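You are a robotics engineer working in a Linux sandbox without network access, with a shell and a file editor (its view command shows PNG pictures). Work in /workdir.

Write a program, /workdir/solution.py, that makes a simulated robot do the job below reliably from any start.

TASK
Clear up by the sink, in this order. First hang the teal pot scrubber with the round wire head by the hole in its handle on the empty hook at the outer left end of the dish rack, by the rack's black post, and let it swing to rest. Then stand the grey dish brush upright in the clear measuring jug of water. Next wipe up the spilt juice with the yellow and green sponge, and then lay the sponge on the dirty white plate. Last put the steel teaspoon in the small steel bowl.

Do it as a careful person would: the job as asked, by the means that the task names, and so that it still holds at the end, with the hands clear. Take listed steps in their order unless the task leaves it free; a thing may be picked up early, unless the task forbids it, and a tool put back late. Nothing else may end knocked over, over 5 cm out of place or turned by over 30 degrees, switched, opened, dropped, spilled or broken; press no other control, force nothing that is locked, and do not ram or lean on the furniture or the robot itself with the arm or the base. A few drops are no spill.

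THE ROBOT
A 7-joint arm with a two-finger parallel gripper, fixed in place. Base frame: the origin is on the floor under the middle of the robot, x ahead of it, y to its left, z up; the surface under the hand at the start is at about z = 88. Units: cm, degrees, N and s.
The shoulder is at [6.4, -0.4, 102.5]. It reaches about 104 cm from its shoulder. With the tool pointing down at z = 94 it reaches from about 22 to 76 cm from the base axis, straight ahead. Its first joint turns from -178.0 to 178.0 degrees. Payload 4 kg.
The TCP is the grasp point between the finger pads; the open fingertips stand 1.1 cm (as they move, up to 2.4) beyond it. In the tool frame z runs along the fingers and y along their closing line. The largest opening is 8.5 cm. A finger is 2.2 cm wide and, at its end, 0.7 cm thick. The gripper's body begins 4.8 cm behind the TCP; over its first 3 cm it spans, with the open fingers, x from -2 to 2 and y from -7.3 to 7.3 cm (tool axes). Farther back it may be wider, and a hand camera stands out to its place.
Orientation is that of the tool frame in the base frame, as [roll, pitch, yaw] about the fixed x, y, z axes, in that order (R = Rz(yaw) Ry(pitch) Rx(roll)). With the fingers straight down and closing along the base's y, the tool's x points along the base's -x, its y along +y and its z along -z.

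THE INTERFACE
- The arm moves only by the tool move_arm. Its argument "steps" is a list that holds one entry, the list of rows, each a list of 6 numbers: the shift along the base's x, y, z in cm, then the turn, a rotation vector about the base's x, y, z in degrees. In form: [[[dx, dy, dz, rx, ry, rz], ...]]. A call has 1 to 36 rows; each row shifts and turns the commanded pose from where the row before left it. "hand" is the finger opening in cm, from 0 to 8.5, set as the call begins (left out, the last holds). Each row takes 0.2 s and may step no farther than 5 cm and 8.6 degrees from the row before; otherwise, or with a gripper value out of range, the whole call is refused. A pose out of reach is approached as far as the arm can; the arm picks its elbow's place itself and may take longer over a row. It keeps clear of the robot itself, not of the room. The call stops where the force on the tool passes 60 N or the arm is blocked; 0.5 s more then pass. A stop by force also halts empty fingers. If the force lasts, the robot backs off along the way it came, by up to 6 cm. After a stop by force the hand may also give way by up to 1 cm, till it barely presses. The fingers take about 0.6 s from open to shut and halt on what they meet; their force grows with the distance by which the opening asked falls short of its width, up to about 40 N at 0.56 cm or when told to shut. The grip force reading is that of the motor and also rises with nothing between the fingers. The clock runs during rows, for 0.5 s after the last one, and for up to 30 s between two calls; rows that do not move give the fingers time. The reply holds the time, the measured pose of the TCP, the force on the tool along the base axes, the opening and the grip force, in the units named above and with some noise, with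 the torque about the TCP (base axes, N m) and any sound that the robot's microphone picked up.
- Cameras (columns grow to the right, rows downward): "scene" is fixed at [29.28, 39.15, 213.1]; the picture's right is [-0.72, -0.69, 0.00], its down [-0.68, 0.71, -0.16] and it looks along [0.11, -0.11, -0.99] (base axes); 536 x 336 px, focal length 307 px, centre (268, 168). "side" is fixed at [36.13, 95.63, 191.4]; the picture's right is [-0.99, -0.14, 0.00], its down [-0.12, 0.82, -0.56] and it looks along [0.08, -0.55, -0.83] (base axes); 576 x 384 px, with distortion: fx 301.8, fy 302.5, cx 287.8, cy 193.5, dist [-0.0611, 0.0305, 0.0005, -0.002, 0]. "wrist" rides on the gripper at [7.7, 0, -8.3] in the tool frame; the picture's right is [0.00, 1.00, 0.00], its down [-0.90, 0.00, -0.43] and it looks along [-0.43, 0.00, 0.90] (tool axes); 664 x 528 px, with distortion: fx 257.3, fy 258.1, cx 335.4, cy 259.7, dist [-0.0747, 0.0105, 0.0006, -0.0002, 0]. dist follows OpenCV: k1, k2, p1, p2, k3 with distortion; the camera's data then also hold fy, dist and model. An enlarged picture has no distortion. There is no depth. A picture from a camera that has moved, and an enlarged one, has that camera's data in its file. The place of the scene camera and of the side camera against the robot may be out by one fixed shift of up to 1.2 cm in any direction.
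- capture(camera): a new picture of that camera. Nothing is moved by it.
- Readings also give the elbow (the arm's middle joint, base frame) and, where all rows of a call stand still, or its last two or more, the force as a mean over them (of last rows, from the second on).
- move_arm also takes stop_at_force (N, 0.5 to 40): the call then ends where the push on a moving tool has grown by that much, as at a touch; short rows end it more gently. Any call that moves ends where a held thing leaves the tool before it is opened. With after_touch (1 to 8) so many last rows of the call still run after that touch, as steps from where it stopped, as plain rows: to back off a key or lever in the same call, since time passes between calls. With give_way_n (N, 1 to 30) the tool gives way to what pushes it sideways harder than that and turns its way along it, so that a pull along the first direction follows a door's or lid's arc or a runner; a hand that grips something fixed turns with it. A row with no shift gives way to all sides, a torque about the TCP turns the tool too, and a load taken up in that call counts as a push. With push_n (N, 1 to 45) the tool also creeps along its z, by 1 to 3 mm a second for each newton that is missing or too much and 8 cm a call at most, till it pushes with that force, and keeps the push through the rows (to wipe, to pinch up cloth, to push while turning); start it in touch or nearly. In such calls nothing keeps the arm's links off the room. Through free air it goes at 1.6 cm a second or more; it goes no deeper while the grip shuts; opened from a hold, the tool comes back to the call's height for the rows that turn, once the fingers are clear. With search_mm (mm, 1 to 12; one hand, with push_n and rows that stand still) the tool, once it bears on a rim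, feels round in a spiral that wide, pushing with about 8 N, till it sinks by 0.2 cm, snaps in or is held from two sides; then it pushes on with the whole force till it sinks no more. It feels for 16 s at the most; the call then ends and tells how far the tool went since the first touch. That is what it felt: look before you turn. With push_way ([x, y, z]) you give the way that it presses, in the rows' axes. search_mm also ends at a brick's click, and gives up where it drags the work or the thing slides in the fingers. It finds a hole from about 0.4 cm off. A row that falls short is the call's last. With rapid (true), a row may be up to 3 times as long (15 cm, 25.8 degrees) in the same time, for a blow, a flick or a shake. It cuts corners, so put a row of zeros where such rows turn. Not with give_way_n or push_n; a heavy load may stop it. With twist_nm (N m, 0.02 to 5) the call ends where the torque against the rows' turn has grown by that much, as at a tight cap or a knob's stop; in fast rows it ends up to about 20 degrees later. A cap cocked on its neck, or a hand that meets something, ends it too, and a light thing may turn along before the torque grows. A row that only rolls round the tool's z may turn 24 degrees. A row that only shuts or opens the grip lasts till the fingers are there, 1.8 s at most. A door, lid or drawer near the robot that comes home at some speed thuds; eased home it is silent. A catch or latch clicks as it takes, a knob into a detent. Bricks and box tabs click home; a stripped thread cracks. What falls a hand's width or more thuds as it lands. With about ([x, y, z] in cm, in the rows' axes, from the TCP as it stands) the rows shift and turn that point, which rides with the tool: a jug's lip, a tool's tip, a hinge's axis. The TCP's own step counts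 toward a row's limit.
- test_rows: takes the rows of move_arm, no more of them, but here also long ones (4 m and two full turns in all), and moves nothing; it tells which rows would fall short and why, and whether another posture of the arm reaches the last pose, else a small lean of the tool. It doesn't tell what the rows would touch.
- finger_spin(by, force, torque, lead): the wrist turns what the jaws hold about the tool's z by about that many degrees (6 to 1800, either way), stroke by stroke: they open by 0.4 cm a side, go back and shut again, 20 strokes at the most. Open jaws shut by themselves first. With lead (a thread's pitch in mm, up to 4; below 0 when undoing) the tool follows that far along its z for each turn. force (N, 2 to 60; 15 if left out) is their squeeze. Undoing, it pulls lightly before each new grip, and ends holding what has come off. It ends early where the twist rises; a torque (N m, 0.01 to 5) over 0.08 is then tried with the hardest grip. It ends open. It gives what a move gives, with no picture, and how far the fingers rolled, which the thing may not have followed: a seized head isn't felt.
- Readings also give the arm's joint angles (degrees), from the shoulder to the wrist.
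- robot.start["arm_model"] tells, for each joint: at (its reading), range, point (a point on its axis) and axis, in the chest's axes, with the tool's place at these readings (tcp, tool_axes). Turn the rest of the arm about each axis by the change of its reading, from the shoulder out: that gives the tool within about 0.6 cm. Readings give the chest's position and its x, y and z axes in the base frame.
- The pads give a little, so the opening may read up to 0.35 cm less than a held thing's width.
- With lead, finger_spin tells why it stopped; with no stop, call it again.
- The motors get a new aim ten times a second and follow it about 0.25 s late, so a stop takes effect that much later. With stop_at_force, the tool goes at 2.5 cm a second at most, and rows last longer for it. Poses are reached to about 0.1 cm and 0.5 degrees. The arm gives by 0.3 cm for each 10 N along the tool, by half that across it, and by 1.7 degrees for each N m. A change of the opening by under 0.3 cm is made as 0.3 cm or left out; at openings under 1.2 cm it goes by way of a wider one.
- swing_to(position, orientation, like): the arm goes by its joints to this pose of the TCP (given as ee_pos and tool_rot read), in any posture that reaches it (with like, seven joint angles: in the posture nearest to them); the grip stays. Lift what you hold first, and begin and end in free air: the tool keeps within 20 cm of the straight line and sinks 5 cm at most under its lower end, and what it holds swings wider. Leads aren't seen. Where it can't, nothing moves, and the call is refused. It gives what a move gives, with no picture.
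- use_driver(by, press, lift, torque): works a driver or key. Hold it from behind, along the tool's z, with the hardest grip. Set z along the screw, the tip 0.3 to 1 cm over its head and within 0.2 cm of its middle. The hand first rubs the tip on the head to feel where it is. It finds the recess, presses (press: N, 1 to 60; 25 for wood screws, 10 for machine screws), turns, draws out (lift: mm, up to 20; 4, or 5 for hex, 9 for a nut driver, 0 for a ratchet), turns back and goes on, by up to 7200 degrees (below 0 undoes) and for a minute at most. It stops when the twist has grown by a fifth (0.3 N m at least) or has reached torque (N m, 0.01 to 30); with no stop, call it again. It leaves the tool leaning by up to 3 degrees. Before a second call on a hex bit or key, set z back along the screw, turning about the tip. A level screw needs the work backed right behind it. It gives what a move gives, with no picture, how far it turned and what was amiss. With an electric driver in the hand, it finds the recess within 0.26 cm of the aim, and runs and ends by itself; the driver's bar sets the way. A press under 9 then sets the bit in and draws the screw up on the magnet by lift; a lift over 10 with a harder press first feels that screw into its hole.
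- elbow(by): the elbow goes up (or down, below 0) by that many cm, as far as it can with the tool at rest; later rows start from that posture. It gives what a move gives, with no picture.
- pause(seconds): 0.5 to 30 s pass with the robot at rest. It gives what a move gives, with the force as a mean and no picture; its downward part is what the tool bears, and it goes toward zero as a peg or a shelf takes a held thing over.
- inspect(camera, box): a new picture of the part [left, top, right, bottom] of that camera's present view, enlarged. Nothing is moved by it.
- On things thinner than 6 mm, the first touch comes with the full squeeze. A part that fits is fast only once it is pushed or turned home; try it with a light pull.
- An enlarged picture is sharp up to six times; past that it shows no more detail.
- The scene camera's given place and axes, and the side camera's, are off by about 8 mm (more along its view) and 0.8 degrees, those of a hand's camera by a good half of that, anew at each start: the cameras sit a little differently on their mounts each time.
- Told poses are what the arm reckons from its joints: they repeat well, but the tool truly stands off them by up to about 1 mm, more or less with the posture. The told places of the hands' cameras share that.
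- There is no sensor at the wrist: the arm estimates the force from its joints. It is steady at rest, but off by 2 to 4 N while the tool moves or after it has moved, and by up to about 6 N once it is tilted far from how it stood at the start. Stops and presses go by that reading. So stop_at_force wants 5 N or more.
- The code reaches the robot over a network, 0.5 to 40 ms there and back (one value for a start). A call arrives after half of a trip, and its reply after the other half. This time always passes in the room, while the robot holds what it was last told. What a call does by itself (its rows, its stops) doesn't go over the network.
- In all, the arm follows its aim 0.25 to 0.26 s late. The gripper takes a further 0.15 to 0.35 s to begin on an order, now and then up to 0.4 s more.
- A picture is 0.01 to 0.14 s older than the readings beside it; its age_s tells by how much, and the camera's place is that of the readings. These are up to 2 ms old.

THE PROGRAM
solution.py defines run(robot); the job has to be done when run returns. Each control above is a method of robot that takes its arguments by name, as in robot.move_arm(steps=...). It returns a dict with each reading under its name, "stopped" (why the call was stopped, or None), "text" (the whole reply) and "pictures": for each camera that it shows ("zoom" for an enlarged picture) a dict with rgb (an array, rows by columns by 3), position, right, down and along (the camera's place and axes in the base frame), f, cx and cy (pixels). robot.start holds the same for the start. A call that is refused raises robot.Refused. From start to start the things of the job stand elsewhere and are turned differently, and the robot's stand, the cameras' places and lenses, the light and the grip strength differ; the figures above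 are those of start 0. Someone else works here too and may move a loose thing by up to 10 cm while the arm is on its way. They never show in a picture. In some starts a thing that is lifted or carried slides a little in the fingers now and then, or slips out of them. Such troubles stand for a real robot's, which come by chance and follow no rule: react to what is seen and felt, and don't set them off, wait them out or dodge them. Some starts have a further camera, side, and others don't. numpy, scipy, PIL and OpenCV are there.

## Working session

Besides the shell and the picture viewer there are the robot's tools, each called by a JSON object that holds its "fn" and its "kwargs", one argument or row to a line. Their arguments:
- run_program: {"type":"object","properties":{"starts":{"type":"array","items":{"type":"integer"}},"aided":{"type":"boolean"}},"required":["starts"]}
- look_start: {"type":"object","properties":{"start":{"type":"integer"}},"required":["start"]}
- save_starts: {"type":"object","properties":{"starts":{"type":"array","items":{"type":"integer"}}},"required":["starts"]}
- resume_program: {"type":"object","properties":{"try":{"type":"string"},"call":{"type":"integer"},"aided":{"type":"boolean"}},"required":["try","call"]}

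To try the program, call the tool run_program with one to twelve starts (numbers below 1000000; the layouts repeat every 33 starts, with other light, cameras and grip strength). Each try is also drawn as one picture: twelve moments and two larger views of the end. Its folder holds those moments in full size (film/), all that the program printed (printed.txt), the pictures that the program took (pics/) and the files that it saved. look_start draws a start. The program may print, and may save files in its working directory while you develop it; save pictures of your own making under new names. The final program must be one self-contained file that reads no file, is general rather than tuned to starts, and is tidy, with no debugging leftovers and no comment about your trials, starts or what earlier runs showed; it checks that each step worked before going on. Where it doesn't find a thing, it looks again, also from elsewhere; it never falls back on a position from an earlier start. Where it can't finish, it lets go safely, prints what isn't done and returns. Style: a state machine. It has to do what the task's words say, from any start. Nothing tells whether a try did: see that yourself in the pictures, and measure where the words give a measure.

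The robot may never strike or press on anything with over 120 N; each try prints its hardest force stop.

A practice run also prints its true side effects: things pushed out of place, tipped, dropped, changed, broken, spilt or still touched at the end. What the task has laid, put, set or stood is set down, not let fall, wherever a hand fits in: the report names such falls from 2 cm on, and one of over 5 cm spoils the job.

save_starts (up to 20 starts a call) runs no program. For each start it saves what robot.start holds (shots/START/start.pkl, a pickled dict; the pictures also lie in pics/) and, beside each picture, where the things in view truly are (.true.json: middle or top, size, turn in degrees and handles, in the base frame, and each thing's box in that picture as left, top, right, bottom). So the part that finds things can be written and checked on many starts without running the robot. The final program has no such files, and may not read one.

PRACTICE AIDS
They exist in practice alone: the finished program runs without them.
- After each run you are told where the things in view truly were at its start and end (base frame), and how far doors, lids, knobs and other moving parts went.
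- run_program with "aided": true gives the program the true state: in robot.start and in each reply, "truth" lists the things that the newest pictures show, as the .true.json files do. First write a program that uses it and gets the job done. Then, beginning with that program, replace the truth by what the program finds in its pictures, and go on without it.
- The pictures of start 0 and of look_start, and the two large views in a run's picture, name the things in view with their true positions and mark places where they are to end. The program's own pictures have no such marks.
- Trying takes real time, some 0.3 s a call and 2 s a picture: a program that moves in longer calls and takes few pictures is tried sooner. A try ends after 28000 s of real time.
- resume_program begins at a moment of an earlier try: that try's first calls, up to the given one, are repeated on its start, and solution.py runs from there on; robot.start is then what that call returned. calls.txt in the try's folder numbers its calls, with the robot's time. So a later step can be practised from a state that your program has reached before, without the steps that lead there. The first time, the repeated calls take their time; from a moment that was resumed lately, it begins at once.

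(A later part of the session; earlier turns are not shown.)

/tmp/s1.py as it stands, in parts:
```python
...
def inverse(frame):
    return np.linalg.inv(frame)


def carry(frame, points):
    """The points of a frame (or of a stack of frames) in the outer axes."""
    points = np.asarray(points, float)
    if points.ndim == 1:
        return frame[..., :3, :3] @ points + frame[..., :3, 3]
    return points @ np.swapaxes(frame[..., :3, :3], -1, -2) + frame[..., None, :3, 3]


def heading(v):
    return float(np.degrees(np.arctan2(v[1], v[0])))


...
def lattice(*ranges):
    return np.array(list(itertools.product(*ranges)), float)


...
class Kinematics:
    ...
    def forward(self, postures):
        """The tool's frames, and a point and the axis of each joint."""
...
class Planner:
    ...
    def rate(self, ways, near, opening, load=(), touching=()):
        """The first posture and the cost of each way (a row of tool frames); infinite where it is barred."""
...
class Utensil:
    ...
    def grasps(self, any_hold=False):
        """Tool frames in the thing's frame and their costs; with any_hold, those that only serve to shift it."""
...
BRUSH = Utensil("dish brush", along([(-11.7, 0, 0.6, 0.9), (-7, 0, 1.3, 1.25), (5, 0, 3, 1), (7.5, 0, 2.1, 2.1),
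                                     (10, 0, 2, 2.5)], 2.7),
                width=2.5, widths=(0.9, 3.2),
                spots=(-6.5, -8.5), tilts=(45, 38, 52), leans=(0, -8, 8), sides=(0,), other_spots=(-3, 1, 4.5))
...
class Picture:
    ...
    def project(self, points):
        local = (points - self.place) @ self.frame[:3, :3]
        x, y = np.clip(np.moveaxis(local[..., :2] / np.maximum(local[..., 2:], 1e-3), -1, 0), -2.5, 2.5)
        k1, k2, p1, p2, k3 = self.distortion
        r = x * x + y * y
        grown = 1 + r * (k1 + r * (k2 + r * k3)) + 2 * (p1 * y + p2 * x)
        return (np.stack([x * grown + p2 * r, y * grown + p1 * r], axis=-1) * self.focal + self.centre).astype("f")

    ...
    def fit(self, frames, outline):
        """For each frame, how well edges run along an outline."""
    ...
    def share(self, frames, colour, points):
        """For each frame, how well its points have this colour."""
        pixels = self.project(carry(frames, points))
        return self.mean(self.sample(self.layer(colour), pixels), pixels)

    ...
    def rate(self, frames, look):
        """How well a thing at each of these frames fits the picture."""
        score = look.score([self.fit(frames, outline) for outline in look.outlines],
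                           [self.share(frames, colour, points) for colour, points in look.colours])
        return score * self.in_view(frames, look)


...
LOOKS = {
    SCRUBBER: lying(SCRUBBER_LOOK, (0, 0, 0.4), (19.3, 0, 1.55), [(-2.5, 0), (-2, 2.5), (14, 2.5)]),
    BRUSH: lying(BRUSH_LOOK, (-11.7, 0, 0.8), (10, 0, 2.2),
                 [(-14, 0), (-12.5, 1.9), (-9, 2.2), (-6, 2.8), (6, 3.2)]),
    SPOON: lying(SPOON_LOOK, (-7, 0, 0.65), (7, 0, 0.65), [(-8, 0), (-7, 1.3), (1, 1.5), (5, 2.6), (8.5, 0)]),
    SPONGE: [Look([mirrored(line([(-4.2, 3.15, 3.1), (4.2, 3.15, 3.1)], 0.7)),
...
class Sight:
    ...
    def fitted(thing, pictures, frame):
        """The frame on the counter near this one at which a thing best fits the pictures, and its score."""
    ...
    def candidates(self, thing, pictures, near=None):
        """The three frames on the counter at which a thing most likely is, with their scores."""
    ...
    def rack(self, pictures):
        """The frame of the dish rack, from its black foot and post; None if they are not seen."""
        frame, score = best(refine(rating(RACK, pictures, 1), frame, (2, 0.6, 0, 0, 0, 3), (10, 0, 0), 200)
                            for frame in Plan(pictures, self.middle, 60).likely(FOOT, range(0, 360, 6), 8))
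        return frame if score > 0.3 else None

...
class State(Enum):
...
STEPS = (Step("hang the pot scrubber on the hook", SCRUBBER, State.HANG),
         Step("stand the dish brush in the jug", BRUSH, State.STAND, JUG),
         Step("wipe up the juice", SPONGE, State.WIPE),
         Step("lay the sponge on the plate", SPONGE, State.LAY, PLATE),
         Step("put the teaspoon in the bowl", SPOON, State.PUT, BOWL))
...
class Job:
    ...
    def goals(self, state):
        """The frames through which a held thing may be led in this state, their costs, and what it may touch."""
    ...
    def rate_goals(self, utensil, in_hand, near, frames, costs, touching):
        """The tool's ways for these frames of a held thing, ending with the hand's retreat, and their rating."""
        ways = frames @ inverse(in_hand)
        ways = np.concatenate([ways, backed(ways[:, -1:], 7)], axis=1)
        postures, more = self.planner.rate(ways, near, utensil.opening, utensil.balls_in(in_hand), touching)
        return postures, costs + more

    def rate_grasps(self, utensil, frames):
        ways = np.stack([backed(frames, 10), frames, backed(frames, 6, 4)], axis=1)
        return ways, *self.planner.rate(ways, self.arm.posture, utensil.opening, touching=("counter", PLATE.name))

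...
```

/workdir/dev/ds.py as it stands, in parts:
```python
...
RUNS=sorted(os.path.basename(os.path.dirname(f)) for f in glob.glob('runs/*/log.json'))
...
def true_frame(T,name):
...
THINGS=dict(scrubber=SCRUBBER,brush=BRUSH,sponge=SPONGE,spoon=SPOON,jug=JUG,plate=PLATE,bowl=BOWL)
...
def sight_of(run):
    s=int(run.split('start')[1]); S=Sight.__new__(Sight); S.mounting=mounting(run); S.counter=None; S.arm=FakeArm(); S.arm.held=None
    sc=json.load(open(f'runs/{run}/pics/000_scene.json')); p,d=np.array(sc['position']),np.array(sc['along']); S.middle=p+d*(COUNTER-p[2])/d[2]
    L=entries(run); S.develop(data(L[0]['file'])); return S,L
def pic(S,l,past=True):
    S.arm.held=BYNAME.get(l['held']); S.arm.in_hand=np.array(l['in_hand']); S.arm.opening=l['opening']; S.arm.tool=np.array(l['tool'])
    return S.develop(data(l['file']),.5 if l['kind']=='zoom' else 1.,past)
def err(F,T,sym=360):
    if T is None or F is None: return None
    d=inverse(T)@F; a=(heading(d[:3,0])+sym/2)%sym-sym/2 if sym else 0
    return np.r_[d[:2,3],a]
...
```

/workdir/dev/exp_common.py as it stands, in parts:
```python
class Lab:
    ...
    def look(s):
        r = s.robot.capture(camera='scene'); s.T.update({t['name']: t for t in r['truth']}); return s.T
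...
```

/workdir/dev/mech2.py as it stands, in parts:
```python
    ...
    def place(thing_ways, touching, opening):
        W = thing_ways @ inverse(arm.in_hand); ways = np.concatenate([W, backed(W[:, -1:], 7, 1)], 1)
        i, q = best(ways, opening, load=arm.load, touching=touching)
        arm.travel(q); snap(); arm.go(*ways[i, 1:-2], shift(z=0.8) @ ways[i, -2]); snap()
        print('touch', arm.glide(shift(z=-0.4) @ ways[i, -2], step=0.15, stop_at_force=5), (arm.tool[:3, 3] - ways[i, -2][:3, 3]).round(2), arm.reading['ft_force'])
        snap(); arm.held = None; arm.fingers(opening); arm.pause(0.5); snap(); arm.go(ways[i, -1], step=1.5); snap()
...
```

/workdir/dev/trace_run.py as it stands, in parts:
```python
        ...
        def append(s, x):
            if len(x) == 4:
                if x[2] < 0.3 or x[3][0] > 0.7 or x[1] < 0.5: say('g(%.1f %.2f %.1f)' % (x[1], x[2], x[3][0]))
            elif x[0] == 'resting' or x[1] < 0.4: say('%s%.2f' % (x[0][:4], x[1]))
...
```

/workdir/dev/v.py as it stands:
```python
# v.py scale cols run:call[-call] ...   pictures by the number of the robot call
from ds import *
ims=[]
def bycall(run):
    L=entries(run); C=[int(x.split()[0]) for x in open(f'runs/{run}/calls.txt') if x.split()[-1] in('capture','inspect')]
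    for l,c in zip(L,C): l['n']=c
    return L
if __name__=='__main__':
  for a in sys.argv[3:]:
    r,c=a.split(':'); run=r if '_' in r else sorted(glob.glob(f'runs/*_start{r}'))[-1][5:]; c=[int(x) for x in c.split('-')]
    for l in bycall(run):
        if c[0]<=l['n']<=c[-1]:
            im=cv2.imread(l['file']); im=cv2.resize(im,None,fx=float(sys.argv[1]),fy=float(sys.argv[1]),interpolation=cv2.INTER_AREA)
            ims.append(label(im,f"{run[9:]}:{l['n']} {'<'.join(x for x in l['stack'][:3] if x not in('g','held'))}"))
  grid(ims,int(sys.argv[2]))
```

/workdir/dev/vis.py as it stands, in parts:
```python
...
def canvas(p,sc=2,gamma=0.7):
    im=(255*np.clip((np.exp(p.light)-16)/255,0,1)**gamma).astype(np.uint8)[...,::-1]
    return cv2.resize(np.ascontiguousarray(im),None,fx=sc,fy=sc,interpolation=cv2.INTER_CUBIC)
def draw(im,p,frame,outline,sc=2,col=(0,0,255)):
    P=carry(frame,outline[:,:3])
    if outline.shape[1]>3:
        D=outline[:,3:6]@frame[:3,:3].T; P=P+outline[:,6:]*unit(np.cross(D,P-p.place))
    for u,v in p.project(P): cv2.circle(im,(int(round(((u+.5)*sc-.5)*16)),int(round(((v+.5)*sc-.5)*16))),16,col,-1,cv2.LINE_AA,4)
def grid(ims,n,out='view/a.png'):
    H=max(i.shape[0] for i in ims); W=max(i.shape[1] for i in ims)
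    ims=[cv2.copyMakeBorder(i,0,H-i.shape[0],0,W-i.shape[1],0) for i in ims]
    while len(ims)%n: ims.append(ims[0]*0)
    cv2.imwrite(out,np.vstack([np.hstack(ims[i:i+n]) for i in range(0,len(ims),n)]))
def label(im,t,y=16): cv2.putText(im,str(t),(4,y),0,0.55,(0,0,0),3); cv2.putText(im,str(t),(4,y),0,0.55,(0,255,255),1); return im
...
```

```bash
cd /workdir; ls runs | tail -12; cat runs/027_start5/printed.txt; head -c 1500 runs/027_start13/printed.txt; ls runs/027_start5; cd dev; cat vis.py | head -40; python v.py 0.5 3 027_start5:62-85
```

```text
025_start10
025_start12
025_start13
025_start14
025_start3
025_start5
026_start13
026_start21
026_start5
027_start13
027_start21
027_start5
SURVEY@0 teaspoon? FIND_HOOK@10 PICK@19 HANG@33 CHECK@46 PICK@52 STAND@65 STOPPED(the held thing left the tool; the commanded pose is now the )
stand: the dish brush slipped out of the fingers
RECOVER@66 brush? brush? brush? brush? brush? brush? CHECK@100 rest0.09 rest0.12 rest0.11
check: still to do: stand the dish brush in the jug
RECOVER@107 brush? brush? brush? brush? brush? brush? CHECK@142 rest0.12 rest0.09 rest0.11
check: still to do: stand the dish brush in the jug
RECOVER@149 brush? brush? brush? brush? brush? brush? CHECK@184 rest0.09 rest0.10 rest0.11
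check: still to do: stand the dish brush in the jug
RECOVER@191 brush? brush? brush? brush? brush? brush? CHECK@225 rest0.10 rest0.06 rest0.11
check: still to do: stand the dish brush in the jug
RECOVER@232 brush? brush? brush? brush? brush? brush? CHECK@267 rest0.10 rest0.10 rest0.11
check: still to do: stand the dish brush in the jug
RECOVER@274 brush? brush? brush? brush? brush? brush? CHECK@309 rest0.10 rest0.07 rest0.12
check: still to do: stand the dish brush in the jug
RECOVER@316 brush? brush? brush? brush? brush? brush? CHECK@350 rest0.10 rest0.07 rest0.12
check: still to do: stand the dish brush in the jug
not done: stand the dish brush in the jug
not done: wipe up the juice
not done: lay the sponge on the plate
not done: put the teaspoon in the bowl
GIVE_UP@357 PARK@358 tilt 3 clock 391 cpu 70
SURVEY@0 FIND_HOOK@10 PICK@20 STOPPED(stopped in row 6: the held thing left the tool; the commande)
pick: the pot scrubber slipped out of the fingers
RECOVER@32 PICK@36 HANG@46 CHECK@62 PICK@68 slid(1.1,24) SHIFT@80 PICK@89 SHIFT@99 PICK@105 slid(1.1,6) SHIFT@115 PICK@121 SHIFT@131 PICK@137 SHIFT@147 PICK@153 SHIFT@163 PICK@169 STOPPED(stopped in row 5: the held thing left the tool; the commande)
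pick: the dish brush slipped out of the fingers
RECOVER@178 PICK@183 slid(1.2,5) SHIFT@193 PICK@199 STOPPED(stopped in row 5: the held thing left the tool; the commande)
pick: the dish brush slipped out of the fingers
RECOVER@208 PICK@213 SHIFT@223 PICK@229 slid(1.1,4) SHIFT@239 PICK@245 SHIFT@255 PICK@261 slid(1.2,5) SHIFT@271 PICK@277 SHIFT@287 PICK@293 SHIFT@303 PICK@309 SHIFT@319 PICK@325 SHIFT@335 PICK@341 SHIFT@351 PICK@357 SHIFT@367 PICK@373 SHIFT@383 PICK@389 SHIFT@399 PICK@405 slid(1.1,6) SHIFT@415 PICK@421 SHIFT@431 PICK@437 slid(0.8,4) SHIFT@447 PICK@453 SHIFT@463 PICK@469 SHIFT@479 PICK@485 SHIFT@495 PICK@501 SHIFT@511 PICK@517 SHIFT@527 PICK@533 SHIFT@543 PICK@549 SHIFT@559 PICK@565 SHIFT@575 PICK@581 slid(1.2,8) SHIFT@591 PICK@597 SHIFT@607 PICK@613 slid(1.0,3) SHIFT@623 PICK@629 STOPPED(stopped in row 7: the held thing left the tool; the commande)
pick: the dish brush slipped out of the fingers
RECOVER@638 PICK@643 SHIFT@653 PICK@659 slid(1.4,0) SHIFT@669 PICK@675 slid(1.2,5) SHIFT@685 PICK@691 SHIFT@701 PICK@707 SHIFT@717 PICK@723 SHIFT@733 PICK@739 slid(1.2,3) SHIFT@calls.txt
film
film.png
log2.json
pics
printed.txt
solution.py
state_100.pkl
state_107.pkl
state_142.pkl
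state_149.pkl
state_184.pkl
state_19.pkl
state_191.pkl
state_225.pkl
state_232.pkl
state_267.pkl
state_274.pkl
state_309.pkl
state_316.pkl
state_33.pkl
state_350.pkl
state_46.pkl
state_52.pkl
state_65.pkl
state_66.pkl
import sys,glob,json,pickle,os
sys.path.insert(0,'/workdir/dev')
os.chdir('/workdir')
_src=''.join(open(f).read() for f in sorted(glob.glob('src/*.py')))
exec(compile(_src,'all','exec'),globals())
def data(f):
    f=f.replace('.png','').replace('.json','')
    c=json.load(open(f+'.json')); c={k:(np.array(v) if isinstance(v,list) else v) for k,v in c.items()}
    c['rgb']=cv2.imread(f+'.png')[...,::-1].copy(); return c
def shot(s): return data(glob.glob(f'shots/{s}/pics/*wrist.png')[0])
def canvas(p,sc=2,gamma=0.7):
    im=(255*np.clip((np.exp(p.light)-16)/255,0,1)**gamma).astype(np.uint8)[...,::-1]
    return cv2.resize(np.ascontiguousarray(im),None,fx=sc,fy=sc,interpolation=cv2.INTER_CUBIC)
def draw(im,p,frame,outline,sc=2,col=(0,0,255)):
    P=carry(frame,outline[:,:3])
    if outline.shape[1]>3:
        D=outline[:,3:6]@frame[:3,:3].T; P=P+outline[:,6:]*unit(np.cross(D,P-p.place))
    for u,v in p.project(P): cv2.circle(im,(int(round(((u+.5)*sc-.5)*16)),int(round(((v+.5)*sc-.5)*16))),16,col,-1,cv2.LINE_AA,4)
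def grid(ims,n,out='view/a.png'):
    H=max(i.shape[0] for i in ims); W=max(i.shape[1] for i in ims)
    ims=[cv2.copyMakeBorder(i,0,H-i.shape[0],0,W-i.shape[1],0) for i in ims]
    while len(ims)%n: ims.append(ims[0]*0)
    cv2.imwrite(out,np.vstack([np.hstack(ims[i:i+n]) for i in range(0,len(ims),n)]))
def label(im,t,y=16): cv2.putText(im,str(t),(4,y),0,0.55,(0,0,0),3); cv2.putText(im,str(t),(4,y),0,0.55,(0,255,255),1); return im
def shifts(rows):
    F=np.tile(np.eye(4),(len(rows),1,1)); F[:,:3,3]=rows[:,:3]; return F
```

View /workdir/view/a.png

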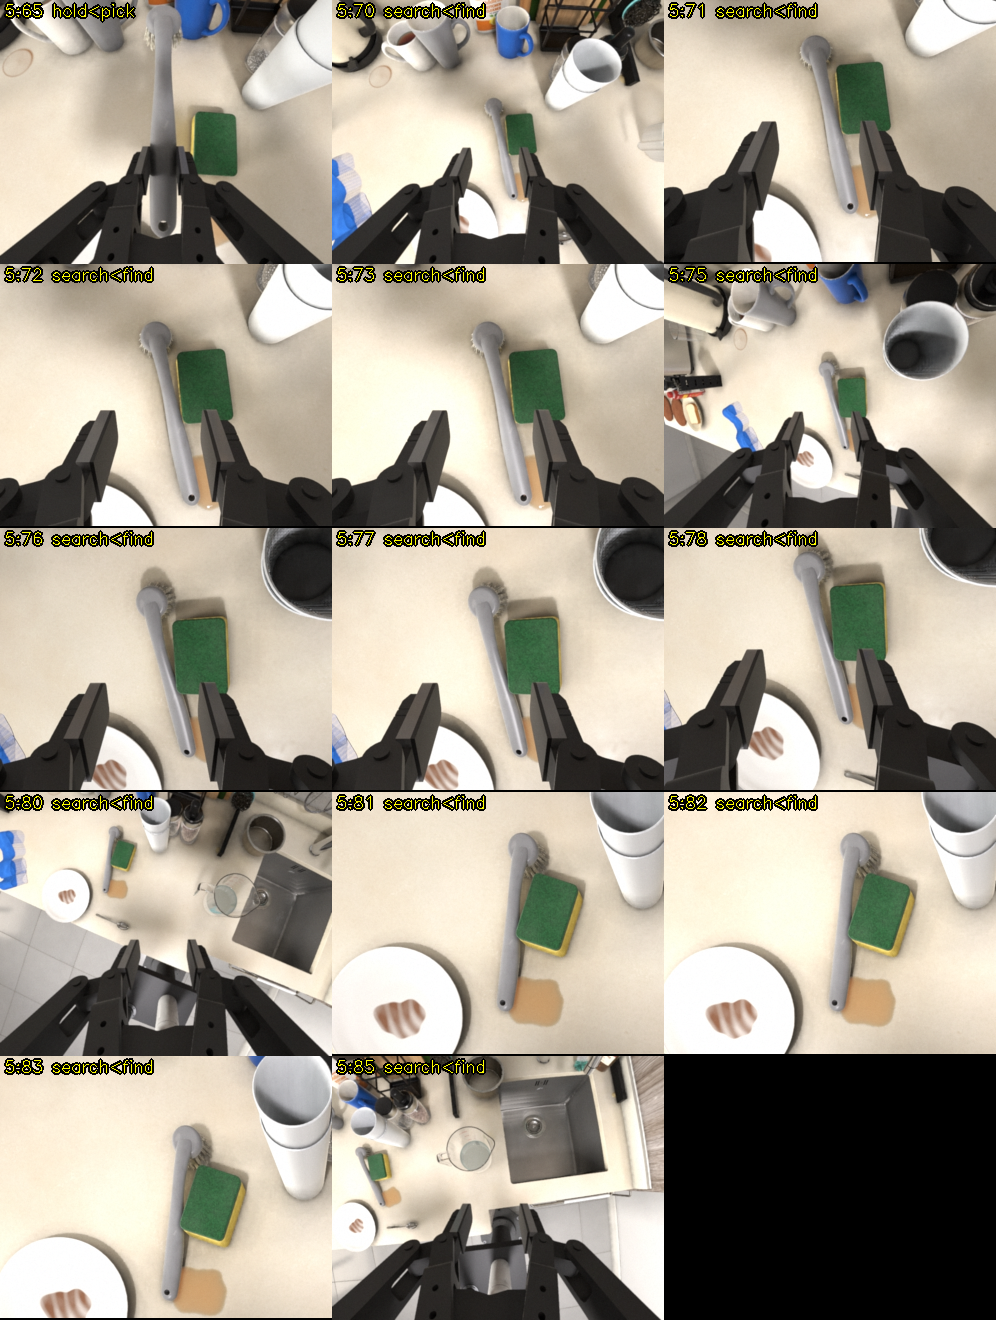

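```bash
cd /workdir/dev; cat > t22.py <<'E'
from v import *
run=sys.argv[1]; thing=THINGS[sys.argv[2]]; a,b=map(int,sys.argv[3:5])
S,_=sight_of(run); L=bycall(run)
for l in L:
    if a<=l['n']<=b:
        p=pic(S,l); T=true_frame(l['known'],thing.name)
        f,s=S.fitted(thing,[p],T); look=LOOKS[thing][0]
        print(l['n'],l['kind'],err(f,T),round(s,2),'alone %.2f'%p.rate(f[None],look.alone)[0],np.array([p.fit(f[None],o)[0] for o in look.outlines]),np.array([p.share(f[None],c,q)[0] for c,q in look.colours]))
E
python t22.py 027_start5 brush 66 100; cat t10.py; cat t5.py
```

```text
70 wrist [ 0.47  0.13 -2.02] 0.19 alone 0.45 [0.54 0.81 0.21] [0.85 0.85 0.34]
71 zoom [-0.37 -0.24  0.15] 0.22 alone 0.67 [0.72 0.73 0.56] [0.92 0.89 0.19]
72 zoom [-0.35 -0.24  0.27] 0.21 alone 0.67 [0.74 0.73 0.56] [0.92 0.89 0.19]
73 zoom [-0.35 -0.24  0.26] 0.18 alone 0.67 [0.74 0.74 0.56] [0.9  0.81 0.14]
75 wrist [-0.46 -0.09  0.48] 0.19 alone 0.54 [0.48 0.68 0.52] [0.85 0.88 0.24]
76 zoom [-0.49 -0.03  0.22] 0.22 alone 0.60 [0.51 0.78 0.56] [0.89 0.92 0.24]
77 zoom [-0.13 -0.27  1.42] 0.17 alone 0.59 [0.68 0.7  0.41] [0.92 0.9  0.15]
78 zoom [-0.53 -0.07  0.11] 0.22 alone 0.59 [0.54 0.74 0.57] [0.87 0.91 0.24]
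80 wrist [-0.14  0.01  0.13] 0.25 alone 0.63 [0.66 0.74 0.51] [0.91 0.89 0.28]
81 zoom [-0.21 -0.02  0.16] 0.26 alone 0.66 [0.67 0.71 0.57] [0.93 0.91 0.28]
82 zoom [-0.21 -0.02  0.17] 0.24 alone 0.65 [0.67 0.72 0.57] [0.91 0.86 0.27]
83 zoom [-0.24 -0.03  0.16] 0.25 alone 0.65 [0.67 0.69 0.58] [0.92 0.89 0.27]
85 wrist [-0.47 -0.43  2.05] 0.1 alone 0.48 [0.73 0.48 0.43] [0.77 0.41 0.24]
86 zoom [  1.96  -3.28 -57.94] 0.0 alone 0.02 [0.25 0.25 0.16] [0.25 0.25 0.25]
87 zoom [ 0. -0.  0.] 0.0 alone 0.00 [0.25 0.25 0.25] [0.25 0.25 0.25]
88 zoom [ 0. -0.  0.] 0.0 alone 0.00 [0.25 0.25 0.25] [0.25 0.25 0.25]
91 wrist [ 0.02 -0.07 -0.23] 0.22 alone 0.58 [0.59 0.59 0.53] [0.92 0.91 0.27]
92 zoom [-0.07 -0.19 -0.99] 0.24 alone 0.62 [0.65 0.73 0.48] [0.92 0.91 0.27]
93 zoom [-0.1  -0.15 -0.56] 0.24 alone 0.62 [0.64 0.7  0.5 ] [0.93 0.93 0.27]
94 zoom [ 0.09 -0.04  0.08] 0.22 alone 0.61 [0.6  0.72 0.54] [0.9  0.8  0.28]
97 wrist [0.34 0.92 5.05] 0.13 alone 0.14 [0.06 0.89 0.05] [0.55 0.84 0.25]
98 zoom [0.43 1.08 3.66] 0.11 alone 0.08 [ 0.03  0.62 -0.01] [0.49 0.72 0.28]
99 zoom [0.37 1.34 2.73] 0.08 alone 0.07 [0.04 0.6  0.  ] [0.41 0.68 0.17]
100 zoom [-0.61  0.07 -1.26] 0.03 alone 0.27 [0.25 0.5  0.64] [0.86 0.17 0.13]
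from ds import *
mode=sys.argv[1]; rows={}
for run in RUNS:
    S,L=sight_of(run)
    for l in L:
        st=l['stack']; k=l['step'][:4]
        if mode=='u':
            if st[:2]==['find','pick'] or st[:3]==['look_at','find','recover']: th=UT[k]
            else: continue
        else:
            if st[:3]==['look_at','find','approach'] or st[:2]==['look_at','is_in_vessel']: th=VE[k]
            else: continue
        if len(sys.argv)>2 and th is not THINGS[sys.argv[2]]: continue
        t=l['truth'].get(NAMES[th.name]); 
        if t is None or t['centre'][2]>91 and mode=='u': continue
        TF=true_frame(l['truth'],th.name); p=pic(S,l)
        c=S.candidates(th,[p],TF@shift(3,2)); F,sc=c[0]
        fs=max([s for f,s in c if np.linalg.norm(carry(f,LOOKS[th][0].middle)-carry(TF,LOOKS[th][0].middle))>5]+[0])
        e=err(F,TF,SYM.get(th,360))
        rows.setdefault(th.name,[]).append(f"{run[9:]:>2}:{l['call']:<3d} {sc:.2f}/{fs:.2f} {e[0]:.1f},{e[1]:.1f},{e[2]:.0f}")
for n,r in rows.items():
    print(n)
    for i in range(0,len(r),5): print('   '+'|'.join(f'{x:31s}' for x in r[i:i+5]))
from ds import *
NAMES['beaker']='plastic beaker'
ths=[dict(THINGS,beaker=BEAKER)[n] for n in sys.argv[1:]]; SYM[BEAKER]=0
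for th in ths:
    out=[]
    for run in RUNS:
        S,L=sight_of(run); P=[pic(S,l) for l in L[:3]]; T={**L[5]['known'],**L[2]['known']}; TF=true_frame(T,th.name)
        if TF is None: continue
        c=S.candidates(th,P); m=LOOKS[th][0].middle; d=[np.linalg.norm(carry(f,m)-carry(TF,m)) for f,s in c]
        ts=max([s for (f,s),x in zip(c,d) if x<2]+[0]); fs=max([s for (f,s),x in zip(c,d) if x>5]+[0]); e=err(c[0][0],TF,SYM.get(th,360))
        out.append(f'{run[9:]}:{ts:.2f}/{fs:.2f}'+(f'({e[0]:.1f},{e[1]:.1f},{e[2]:.0f})' if np.hypot(*e[:2])>.7 or abs(e[2])>5 else ''))
    print(th.name,' '.join(out))
```

```bash
cd /workdir/dev; cat > t23.py <<'E'
from v import *
# false 'alone' scores among the candidates, in single pictures
th=THINGS[sys.argv[1]]; out=[]; ims=[]
for run in RUNS:
    S,L=sight_of(run); T=true_frame({**L[5]['known'],**L[2]['known']},th.name)
    if T is None: continue
    for l in L[:3]:
        p=pic(S,l); m=LOOKS[th][0].middle
        for f,s in S.candidates(th,[p]):
            if np.linalg.norm(carry(f,m)-carry(T,m))>5:
                out.append((max(p.rate(f[None],k.alone)[0] for k in LOOKS[th]),s,run,l['call'],f,p))
    out=sorted(out,key=lambda x:-x[0])[:12]
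for a,s,run,c,f,p in out:
    im=canvas(p,1,1); 
    for o in LOOKS[th][0].outlines: draw(im,p,f,o[::2],1)
    u,v=p.project(carry(f,m)).astype(int); im=cv2.copyMakeBorder(im,100,100,100,100,0)[v:v+200,u:u+200]; ims.append(label(im,'%.2f %.2f'%(a,s)))
print([(round(o[0],2),round(o[1],2)) for o in out]); grid(ims,6,'view/%s.png'%sys.argv[1])
E
time (python t23.py brush & python t23.py spoon; wait); python - <<'E'
import cv2,numpy as np
cv2.imwrite('/workdir/view/a.png',np.vstack([cv2.imread('/workdir/view/%s.png'%n) for n in('brush','spoon')]))
E
```

```text
[(np.float64(0.52), np.float64(0.18)), (np.float64(0.52), np.float64(0.18)), (np.float64(0.49), np.float64(0.22)), (np.float64(0.49), np.float64(0.18)), (np.float64(0.49), np.float64(0.18)), (np.float64(0.48), np.float64(0.14)), (np.float64(0.48), np.float64(0.24)), (np.float64(0.43), np.float64(0.13)), (np.float64(0.43), np.float64(0.25)), (np.float64(0.42), np.float64(0.14)), (np.float64(0.42), np.float64(0.17)), (np.float64(0.42), np.float64(0.21))]
[(np.float64(0.41), np.float64(0.3)), (np.float64(0.4), np.float64(0.2)), (np.float64(0.39), np.float64(0.27)), (np.float64(0.37), np.float64(0.25)), (np.float64(0.33), np.float64(0.2)), (np.float64(0.32), np.float64(0.2)), (np.float64(0.31), np.float64(0.18)), (np.float64(0.3), np.float64(0.22)), (np.float64(0.28), np.float64(0.16)), (np.float64(0.28), np.float64(0.15)), (np.float64(0.27), np.float64(0.11)), (np.float64(0.26), np.float64(0.16))]
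real	0m38.583s
user	1m13.742s
sys	0m0.573s
```

View /workdir/view/a.png

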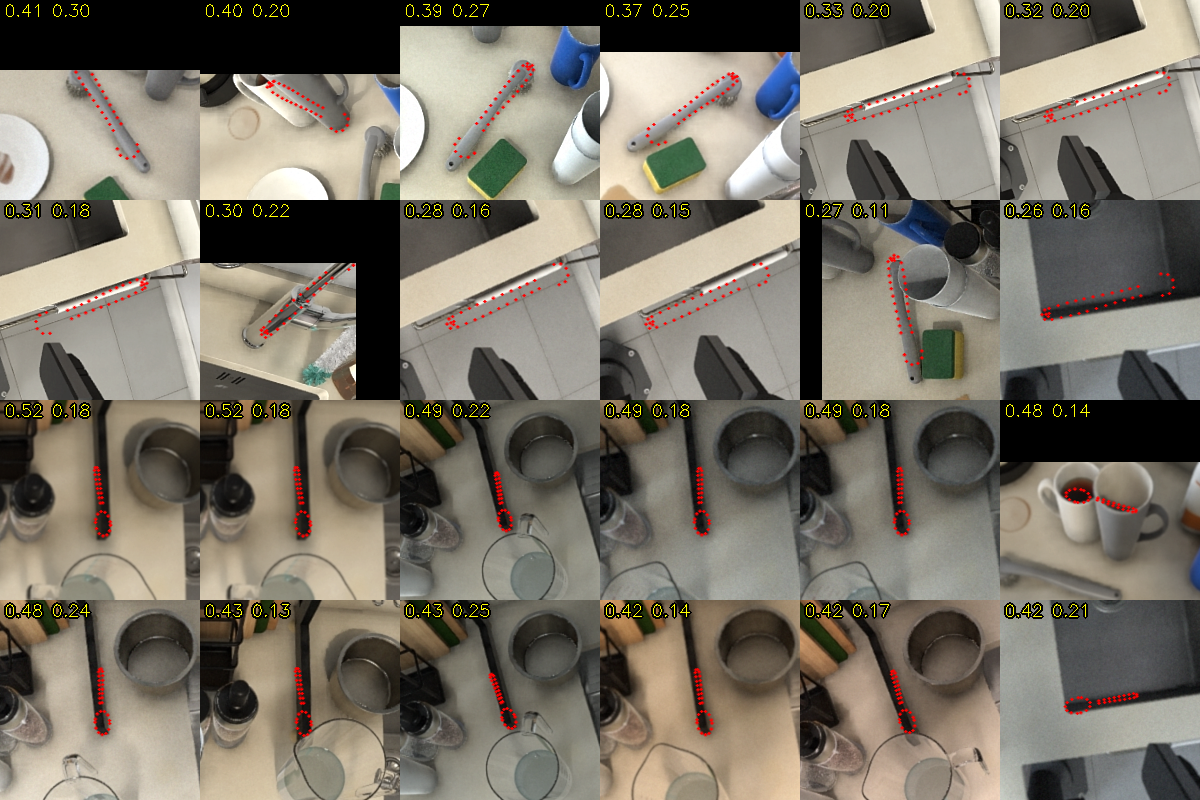

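```bash
cd /workdir/dev; cat > st.py <<'E'
# load a pickled job offline
from ds import *
import gzip
class Dummy:
    class Refused(Exception): pass
def load(run,call):
    TH={t.name:t for t in LOOKS}
    class U(pickle.Unpickler):
        def persistent_load(s,i): return Dummy if i=='robot' else None if i=='none' else STEPS[int(i[4:])] if i[:4]=='step' else globals()[i[4:]] if i[:4]=='type' else TH[i]
    job,name,known=U(gzip.open(f'runs/{run}/state_{call}.pkl')).load()
    for o in (job,job.sight):
        for k in [k for k in vars(o) if hasattr(type(o),k)]: delattr(o,k)
    set_posture(job,job.home)
    return job,name,known
def set_posture(job,q,opening=8.5):
    T=job.arm.kinematics.forward(q[None])[0][0]
    job.arm.reading={'ee_pos':T[:3,3],'tool_rot':Rotation.from_matrix(T[:3,:3]).as_euler('xyz',degrees=True),'joint angles':np.degrees(q),'grip_width':opening}
E
cat > t24.py <<'E'
from st import *
job,name,known=load('027_start13',121)
print(name,{k.name:(v[:2,3].round(1).tolist(),round(heading(v[:3,0]))) for k,v in job.places.items() if v is not None}, job.rack[:2,3],heading(job.rack[:3,0]))
u=BRUSH; place=job.places[u]; job.planner.obstacles.pop(u.name,None)
G,c=u.grasps(); _,Q,more=job.rate_grasps(u,place@G); print(c+more)
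use=job.goals(State.STAND)
for i in range(len(G)):
    q,cc=job.rate_goals(u,inverse(G[i]),job.home,*use); print(i,np.isfinite(cc).sum(),cc.min().round(2),end=' | ')
E
python t24.py; grep -n "" /workdir/runs/027_start13/calls.txt | sed -n 120,132p
```

```text
pick {'pot scrubber': ([86.4, -1.7], -3), 'dish brush': ([56.7, 15.6], -60), 'teaspoon': ([29.1, 29.9], 162), 'sponge': ([59.2, 45.4], -178), 'measuring jug': ([62.6, -5.7], -129), 'plate': ([40.6, 53.7], 102), 'beaker': ([64.6, 20.1], 115), 'steel bowl': ([81.7, -14.5], 59)} [69.66 -2.49] -0.282583528543687
[0.62 1.31 1.4  0.67 1.34 1.42 0.85 1.56 1.65 0.79 1.48 1.57 0.84 1.51 1.59 1.02 1.74 1.82]
0 0 inf | 1 0 inf | 2 0 inf | 3 0 inf | 4 0 inf | 5 0 inf | 6 0 inf | 7 0 inf | 8 0 inf | 9 0 inf | 10 0 inf | 11 0 inf | 12 0 inf | 13 0 inf | 14 0 inf | 15 0 inf | 16 0 inf | 17 0 inf | 120:120 189.3 s move_arm
121:121 191.7 s move_arm
122:122 194.2 s swing_to
123:123 195.5 s move_arm
124:124 195.5 s capture
125:125 198.1 s move_arm
126:126 200.4 s move_arm
127:127 200.5 s capture
128:128 202.2 s move_arm
129:129 203.2 s pause
130:130 205.5 s move_arm
131:131 205.5 s capture
132:132 207.2 s swing_to
```

```bash
cd /workdir/dev; cat > t24.py <<'E'
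from st import *
job,name,known=load('027_start13',121)
u=BRUSH; place=job.places[u]; job.planner.obstacles.pop(u.name,None)
G,c=u.grasps(); use=job.goals(State.STAND)
print(known['measuring jug']['centre'])
O=dict(job.planner.obstacles)
for drop in [None]+list(O):
    job.planner.obstacles={k:v for k,v in O.items() if k!=drop}
    q,cc=job.rate_goals(u,inverse(G[0]),job.home,*use); print(drop,np.isfinite(cc).sum(),cc.min().round(2),end=' | ')
job.planner.obstacles={}
q,cc=job.rate_goals(u,inverse(G[0]),job.home,*use); print('none',np.isfinite(cc).sum())
print(lattice(range(-105, 106, 35), range(0, 360, 30), (35, 20))[np.isfinite(cc)].tolist())
E
python t24.py; python v.py 0.75 2 027_start13:1-9
```

```text
[61.7, -7.4, 95.2]
None 0 inf | counter 0 inf | mast 0 inf | mast head 0 inf | wall 0 inf | cupboard 0 inf | shelf 11 3.33 | foot 0 inf | post 0 inf | boards 0 inf | hanging utensils 0 inf | tap 0 inf | clutter 0 inf | teaspoon 0 inf | sponge 0 inf | measuring jug 0 inf | plate 0 inf | beaker 0 inf | steel bowl 0 inf | hook 0 inf | pot scrubber 0 inf | none 18
[[-105.0, 270.0, 20.0], [-105.0, 300.0, 20.0], [-105.0, 330.0, 20.0], [-70.0, 0.0, 20.0], [-70.0, 30.0, 20.0], [-70.0, 330.0, 20.0], [-35.0, 0.0, 20.0], [-35.0, 60.0, 20.0], [0.0, 30.0, 20.0], [0.0, 90.0, 20.0], [35.0, 60.0, 20.0], [35.0, 120.0, 20.0], [70.0, 90.0, 20.0], [70.0, 120.0, 20.0], [70.0, 150.0, 20.0], [105.0, 120.0, 20.0], [105.0, 150.0, 20.0], [105.0, 180.0, 20.0]]
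```

View /workdir/view/a.png

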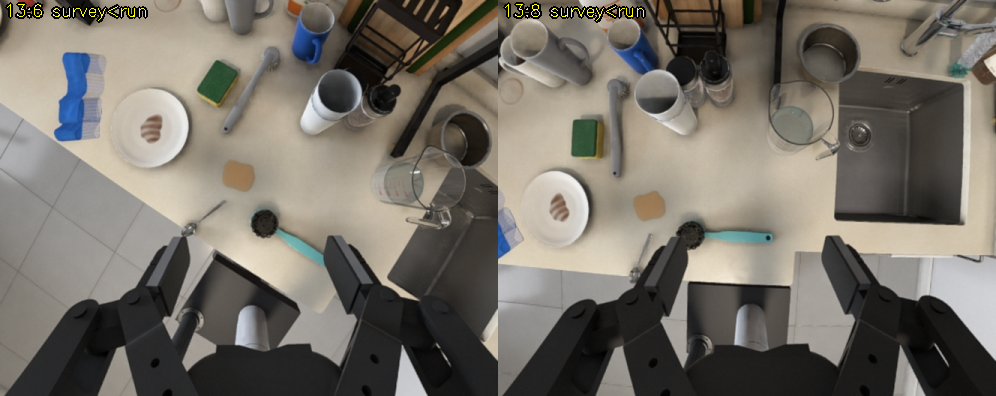

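```bash
cd /workdir/dev; cat truth_sight.py | head -50; sed -n 1,60p fake.py
```

```text
import json
class Pic:
    def __init__(s, p): s.p = p; s.place = np.array(p['position'])
class Sight:
    NAMES = {'pot scrubber': 'pot scrubber', 'dish brush': 'dish brush', 'sponge': 'sponge', 'teaspoon': 'teaspoon', 'measuring jug': 'measuring jug', 'plate': 'lunch plate', 'steel bowl': 'steel bowl'}
    def __init__(s, robot, arm):
        s.robot, s.arm, s.T, s.log = robot, arm, {}, []
        s.truth(robot.start)
        sc = robot.start['pictures']['scene']; aim = sc['position'] + sc['along'] * (COUNTER - sc['position'][2]) / sc['along'][2]
        s.aim = heading(aim - arm.kinematics.shoulder); s.n = 0; s.tag = ''
    def truth(s, r):
        s.now = {t['name']: t for t in r.get('truth', [])}; s.T.update(s.now)
    def keep(s, p, kind):
        import sys
        f = sys._getframe(2); st = []
        while f: st.append(f.f_code.co_name); f = f.f_back
        s.log.append(dict(kind=kind, stack=st[:5], step=getattr(s, 'job').step.words if s.job.left else '', position=np.array(p['position']).tolist(), f=p['f'], truth=s.now, known=dict(s.T), tool=s.arm.tool.tolist(), opening=s.arm.opening, held=s.arm.held and s.arm.held.name, in_hand=s.arm.in_hand.tolist(), clock=s.arm.reading['clock'], places={k.name: None if v is None else v.tolist() for k, v in s.job.places.items()}))
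        json.dump(s.log, open('log.json', 'w'))
    def picture(s):
        r = s.robot.capture(camera='wrist'); s.truth(r); p = r['pictures']['wrist']; s.keep(p, 'wrist'); return Pic(p)
    def enlarged(s, point, half):
        cam = s.arm.tool @ CAMERA; d = carry(inverse(cam), point); x, y = d[:2] / d[2]; r2 = x * x + y * y; g = 1 - 0.0747 * r2 + 0.0105 * r2 * r2
        u, v, h = 335.4 + 257.3 * x * g, 259.7 + 258.1 * y * g, max(44, 257 * half / d[2])
        u, v = np.clip(u, 1.26 * h, 664 - 1.26 * h), np.clip(v, h, 528 - h)
        r = s.robot.inspect(camera='wrist', box=[int(u - 1.257 * h), int(v - h), int(u + 1.257 * h), int(v + h)]); s.truth(r); p = r['pictures']['zoom']; s.keep(p, 'zoom'); return Pic(p)
    def fr(s, t, d=0, yaw=0): return shift(*t['centre'][:2], COUNTER) @ turn(Z, t['yaw'] + yaw) @ shift(d)
    def rack(s, pictures):
        if 'can opener hook' in s.T:
            h = s.T['can opener hook']; return shift(*h['top'][:2], COUNTER) @ turn(Z, h['yaw'] + 90) @ shift(-16, -0.8)
        return s.fr(s.T['steel bowl'], 0, 90) @ shift(-11.5, 12.2)
    def locate(s, thing, pictures, near=None):
        t = s.T.get(s.NAMES[thing.name])
        if t is None: return None
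        if thing is SPONGE:
            cs = np.array(t['corners'])[:, :2]; L = max([cs[1] - cs[0], cs[2] - cs[1]], key=np.linalg.norm); a = heading(L)
            if near is not None and abs(wrap(a - heading(near[:3, 0]))) > 90: a += 180
            return shift(*t['centre'][:2], COUNTER) @ turn(Z, a)
        if thing is SCRUBBER: return s.fr(t, -10.65, 90)
        return s.fr(t, -1.4 if thing is JUG else 0)
    def clutter(s, pictures, rack, places):
        return Several([Block(rack @ shift(-5.5, 22.4), (0, 0), 4.3, COUNTER, 104.5), box(rack, (-1.5, 6), (10, 24), (COUNTER, 103.5)), box(rack, (8.5, 25), (13, 26), (COUNTER, 108.5)), box(rack, (19, 30), (5, 46), (COUNTER, 124)),
                        Block(rack @ shift(9.5, 33.3), (0, 0), 6, COUNTER, 97.5), Block(rack @ shift(7.5, 50.3), (0, 0), 6, COUNTER, 101.5), Block(rack @ shift(7.2, 61.8), (0, 0), 5, COUNTER, 97.5)])
    def spill(s, pictures): return carry(s.rack(None) @ shift(-27, 30.8), circle(4.2))
    def hook(s, pictures, guess): return s.rack(None) @ HOOK_ON_RACK
    def hold(s, utensil, in_hand):
        if utensil is SCRUBBER: s.enlarged(carry(s.arm.tool @ in_hand, (0.6, 0, 0.4)), 2.4)
        s.picture()
        t = s.now.get(utensil.name)
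# kinematic stand-in for the robot: checks planning offline, with the true places of the saved starts
import sys,pickle,time,copy; sys.path[:0]=['/workdir','/workdir/dev']
import numpy as np, os
from room import things,frame
import solution as S
from scipy.spatial.transform import Rotation
class Fake:
    class Refused(Exception): pass
    def __init__(s,n):
        s.start=pickle.load(open(f'/workdir/shots/{n}/start.pkl','rb')); s.k=S.Kinematics(s.start)
        s.q=np.radians(s.start['joint angles']); s.w=8.5; s.clock=0; s.T=things(n); R,t,a=frame(n)
        if 'measuring jug' not in s.T:
            g=np.random.default_rng(n); p=R@np.array([g.uniform(51,63),g.uniform(-2,12)])+t; s.T['measuring jug']=dict(name='measuring jug',centre=[*p,95],yaw=g.uniform(-180,180))
        s.start['truth']=list(s.T.values()); s.trace=[]
    def rd(s,stopped=None):
        F=s.k.forward(s.q[None])[0][0]; s.trace.append((s.q.copy(),s.job.arm.held))
        return {'ee_pos':F[:3,3],'tool_rot':Rotation.from_matrix(F[:3,:3]).as_euler('xyz',degrees=True),'joint angles':np.degrees(s.q),'grip_width':s.w,'finger_force':30,'stopped':stopped,'clock':s.clock}
    def pause(s,seconds): s.clock+=seconds; return s.rd()
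    def move_arm(s,steps,hand=None,stop_at_force=None):
        u=s.job.step.utensil if s.job.left else None
        if hand is not None: s.w=hand if not(u and hand==u.squeeze) else (u.width if u.squeeze==0 else u.squeeze+.15)
        F=s.k.forward(s.q[None])[0][0]
        for r in steps[0]:
            assert np.linalg.norm(r[:3])<=5 and np.linalg.norm(r[3:])<=8.6
            F=S.pose(F[:3,3]+r[:3],Rotation.from_rotvec(r[3:],degrees=True).as_matrix()@F[:3,:3]); q,ok=s.k.track(F[None],s.q[None]); s.q=q[0]; s.clock+=.2
            if not ok[0]: print('   short row')
        s.clock+=.5
        return s.rd('as much as was asked' if stop_at_force==5 else None)
    def swing_to(s,position,orientation,like):
        s.clock+=0.6+0.05*np.abs(np.array(like)-np.degrees(s.q)).max(); s.q=np.radians(like); return s.rd()
    def capture(s,camera): return {'truth':list(s.T.values()),'pictures':{'wrist':{'position':(s.k.forward(s.q[None])[0][0]@S.CAMERA)[:3,3],'f':1}}}
    def inspect(s,camera,box): return {'pictures':{'zoom':s.capture(0)['pictures']['wrist']},'truth':list(s.T.values())}
def go(n):
    f=Fake(n); J=S.Job
    class Job(J):
        def __init__(s,r): J.__init__(s,r); f.job=s; s.sight.keep=lambda *a:None; s.sight.hold=lambda u,h:h
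        def release(s,rest):
            u=s.arm.held; J.release(s,rest); t=f.T[u.name]
            c=S.carry(rest,(10.65,0,1.4) if u is S.SCRUBBER else (0,0,1)); t['centre']=c.round(1).tolist(); t['yaw']=S.heading(rest[:3,0])-90*(u is S.SCRUBBER)
        def rate_goals(s,u,h,near,*a):
            p,c=J.rate_goals(s,u,h,near,*a)
            if s.arm.held and os.environ.get('V') and np.isfinite(c.min()):
                i=np.argmin(c); W=a[0][i]@S.inverse(h); W=[*W,S.backed(W[-1],7)]; q=p[i][None]; ob=s.planner.obstacles; G={}
                for F in W:
                    q=s.arm.kinematics.track(F[None],q)[0]
                    for k in ob:
                        s.planner.obstacles={k:ob[k]}; G[k]=min(G.get(k,99),s.planner.clearance(q,u.width,u.balls_in(h),a[2])[0])
                s.planner.obstacles=ob; out.append('{%d %s %s}'%(i,np.degrees(p[i]).round().astype(int).tolist(),' '.join('%s %.1f'%x for x in sorted(G.items(),key=lambda x:x[1])[:3])))
            if s.arm.held: out.append('%s %.1f(%d)'%(s.step.state.name,c.min(),np.isfinite(c).sum()))
            return p,c
        def plan_grasp(s,u,place):
            g,p,st=J.plan_grasp(s,u,place); out.append('[t%.0f l%.0f s%d %.1f]'%(np.degrees(np.arctan2(g[0,2],-g[2,2])),np.degrees(np.arcsin(g[1,2])),g[0,0]<0,s.rate_grasps(u,(place@g)[None])[2][0])); return g,p,st
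    out=[]; S.Job=Job; print('---',n)
    import io,contextlib; b=io.StringIO()
    try:
        with contextlib.redirect_stdout(b): S.run(f)
    finally:
        S.Job=J; L=[l for l in b.getvalue().splitlines() if 'rests' not in l]; print('\n'.join(l[-60:] if 'survey@' in l else l for l in L[-8:])); print(' '.join(out))
    return f
if __name__=='__main__':
```

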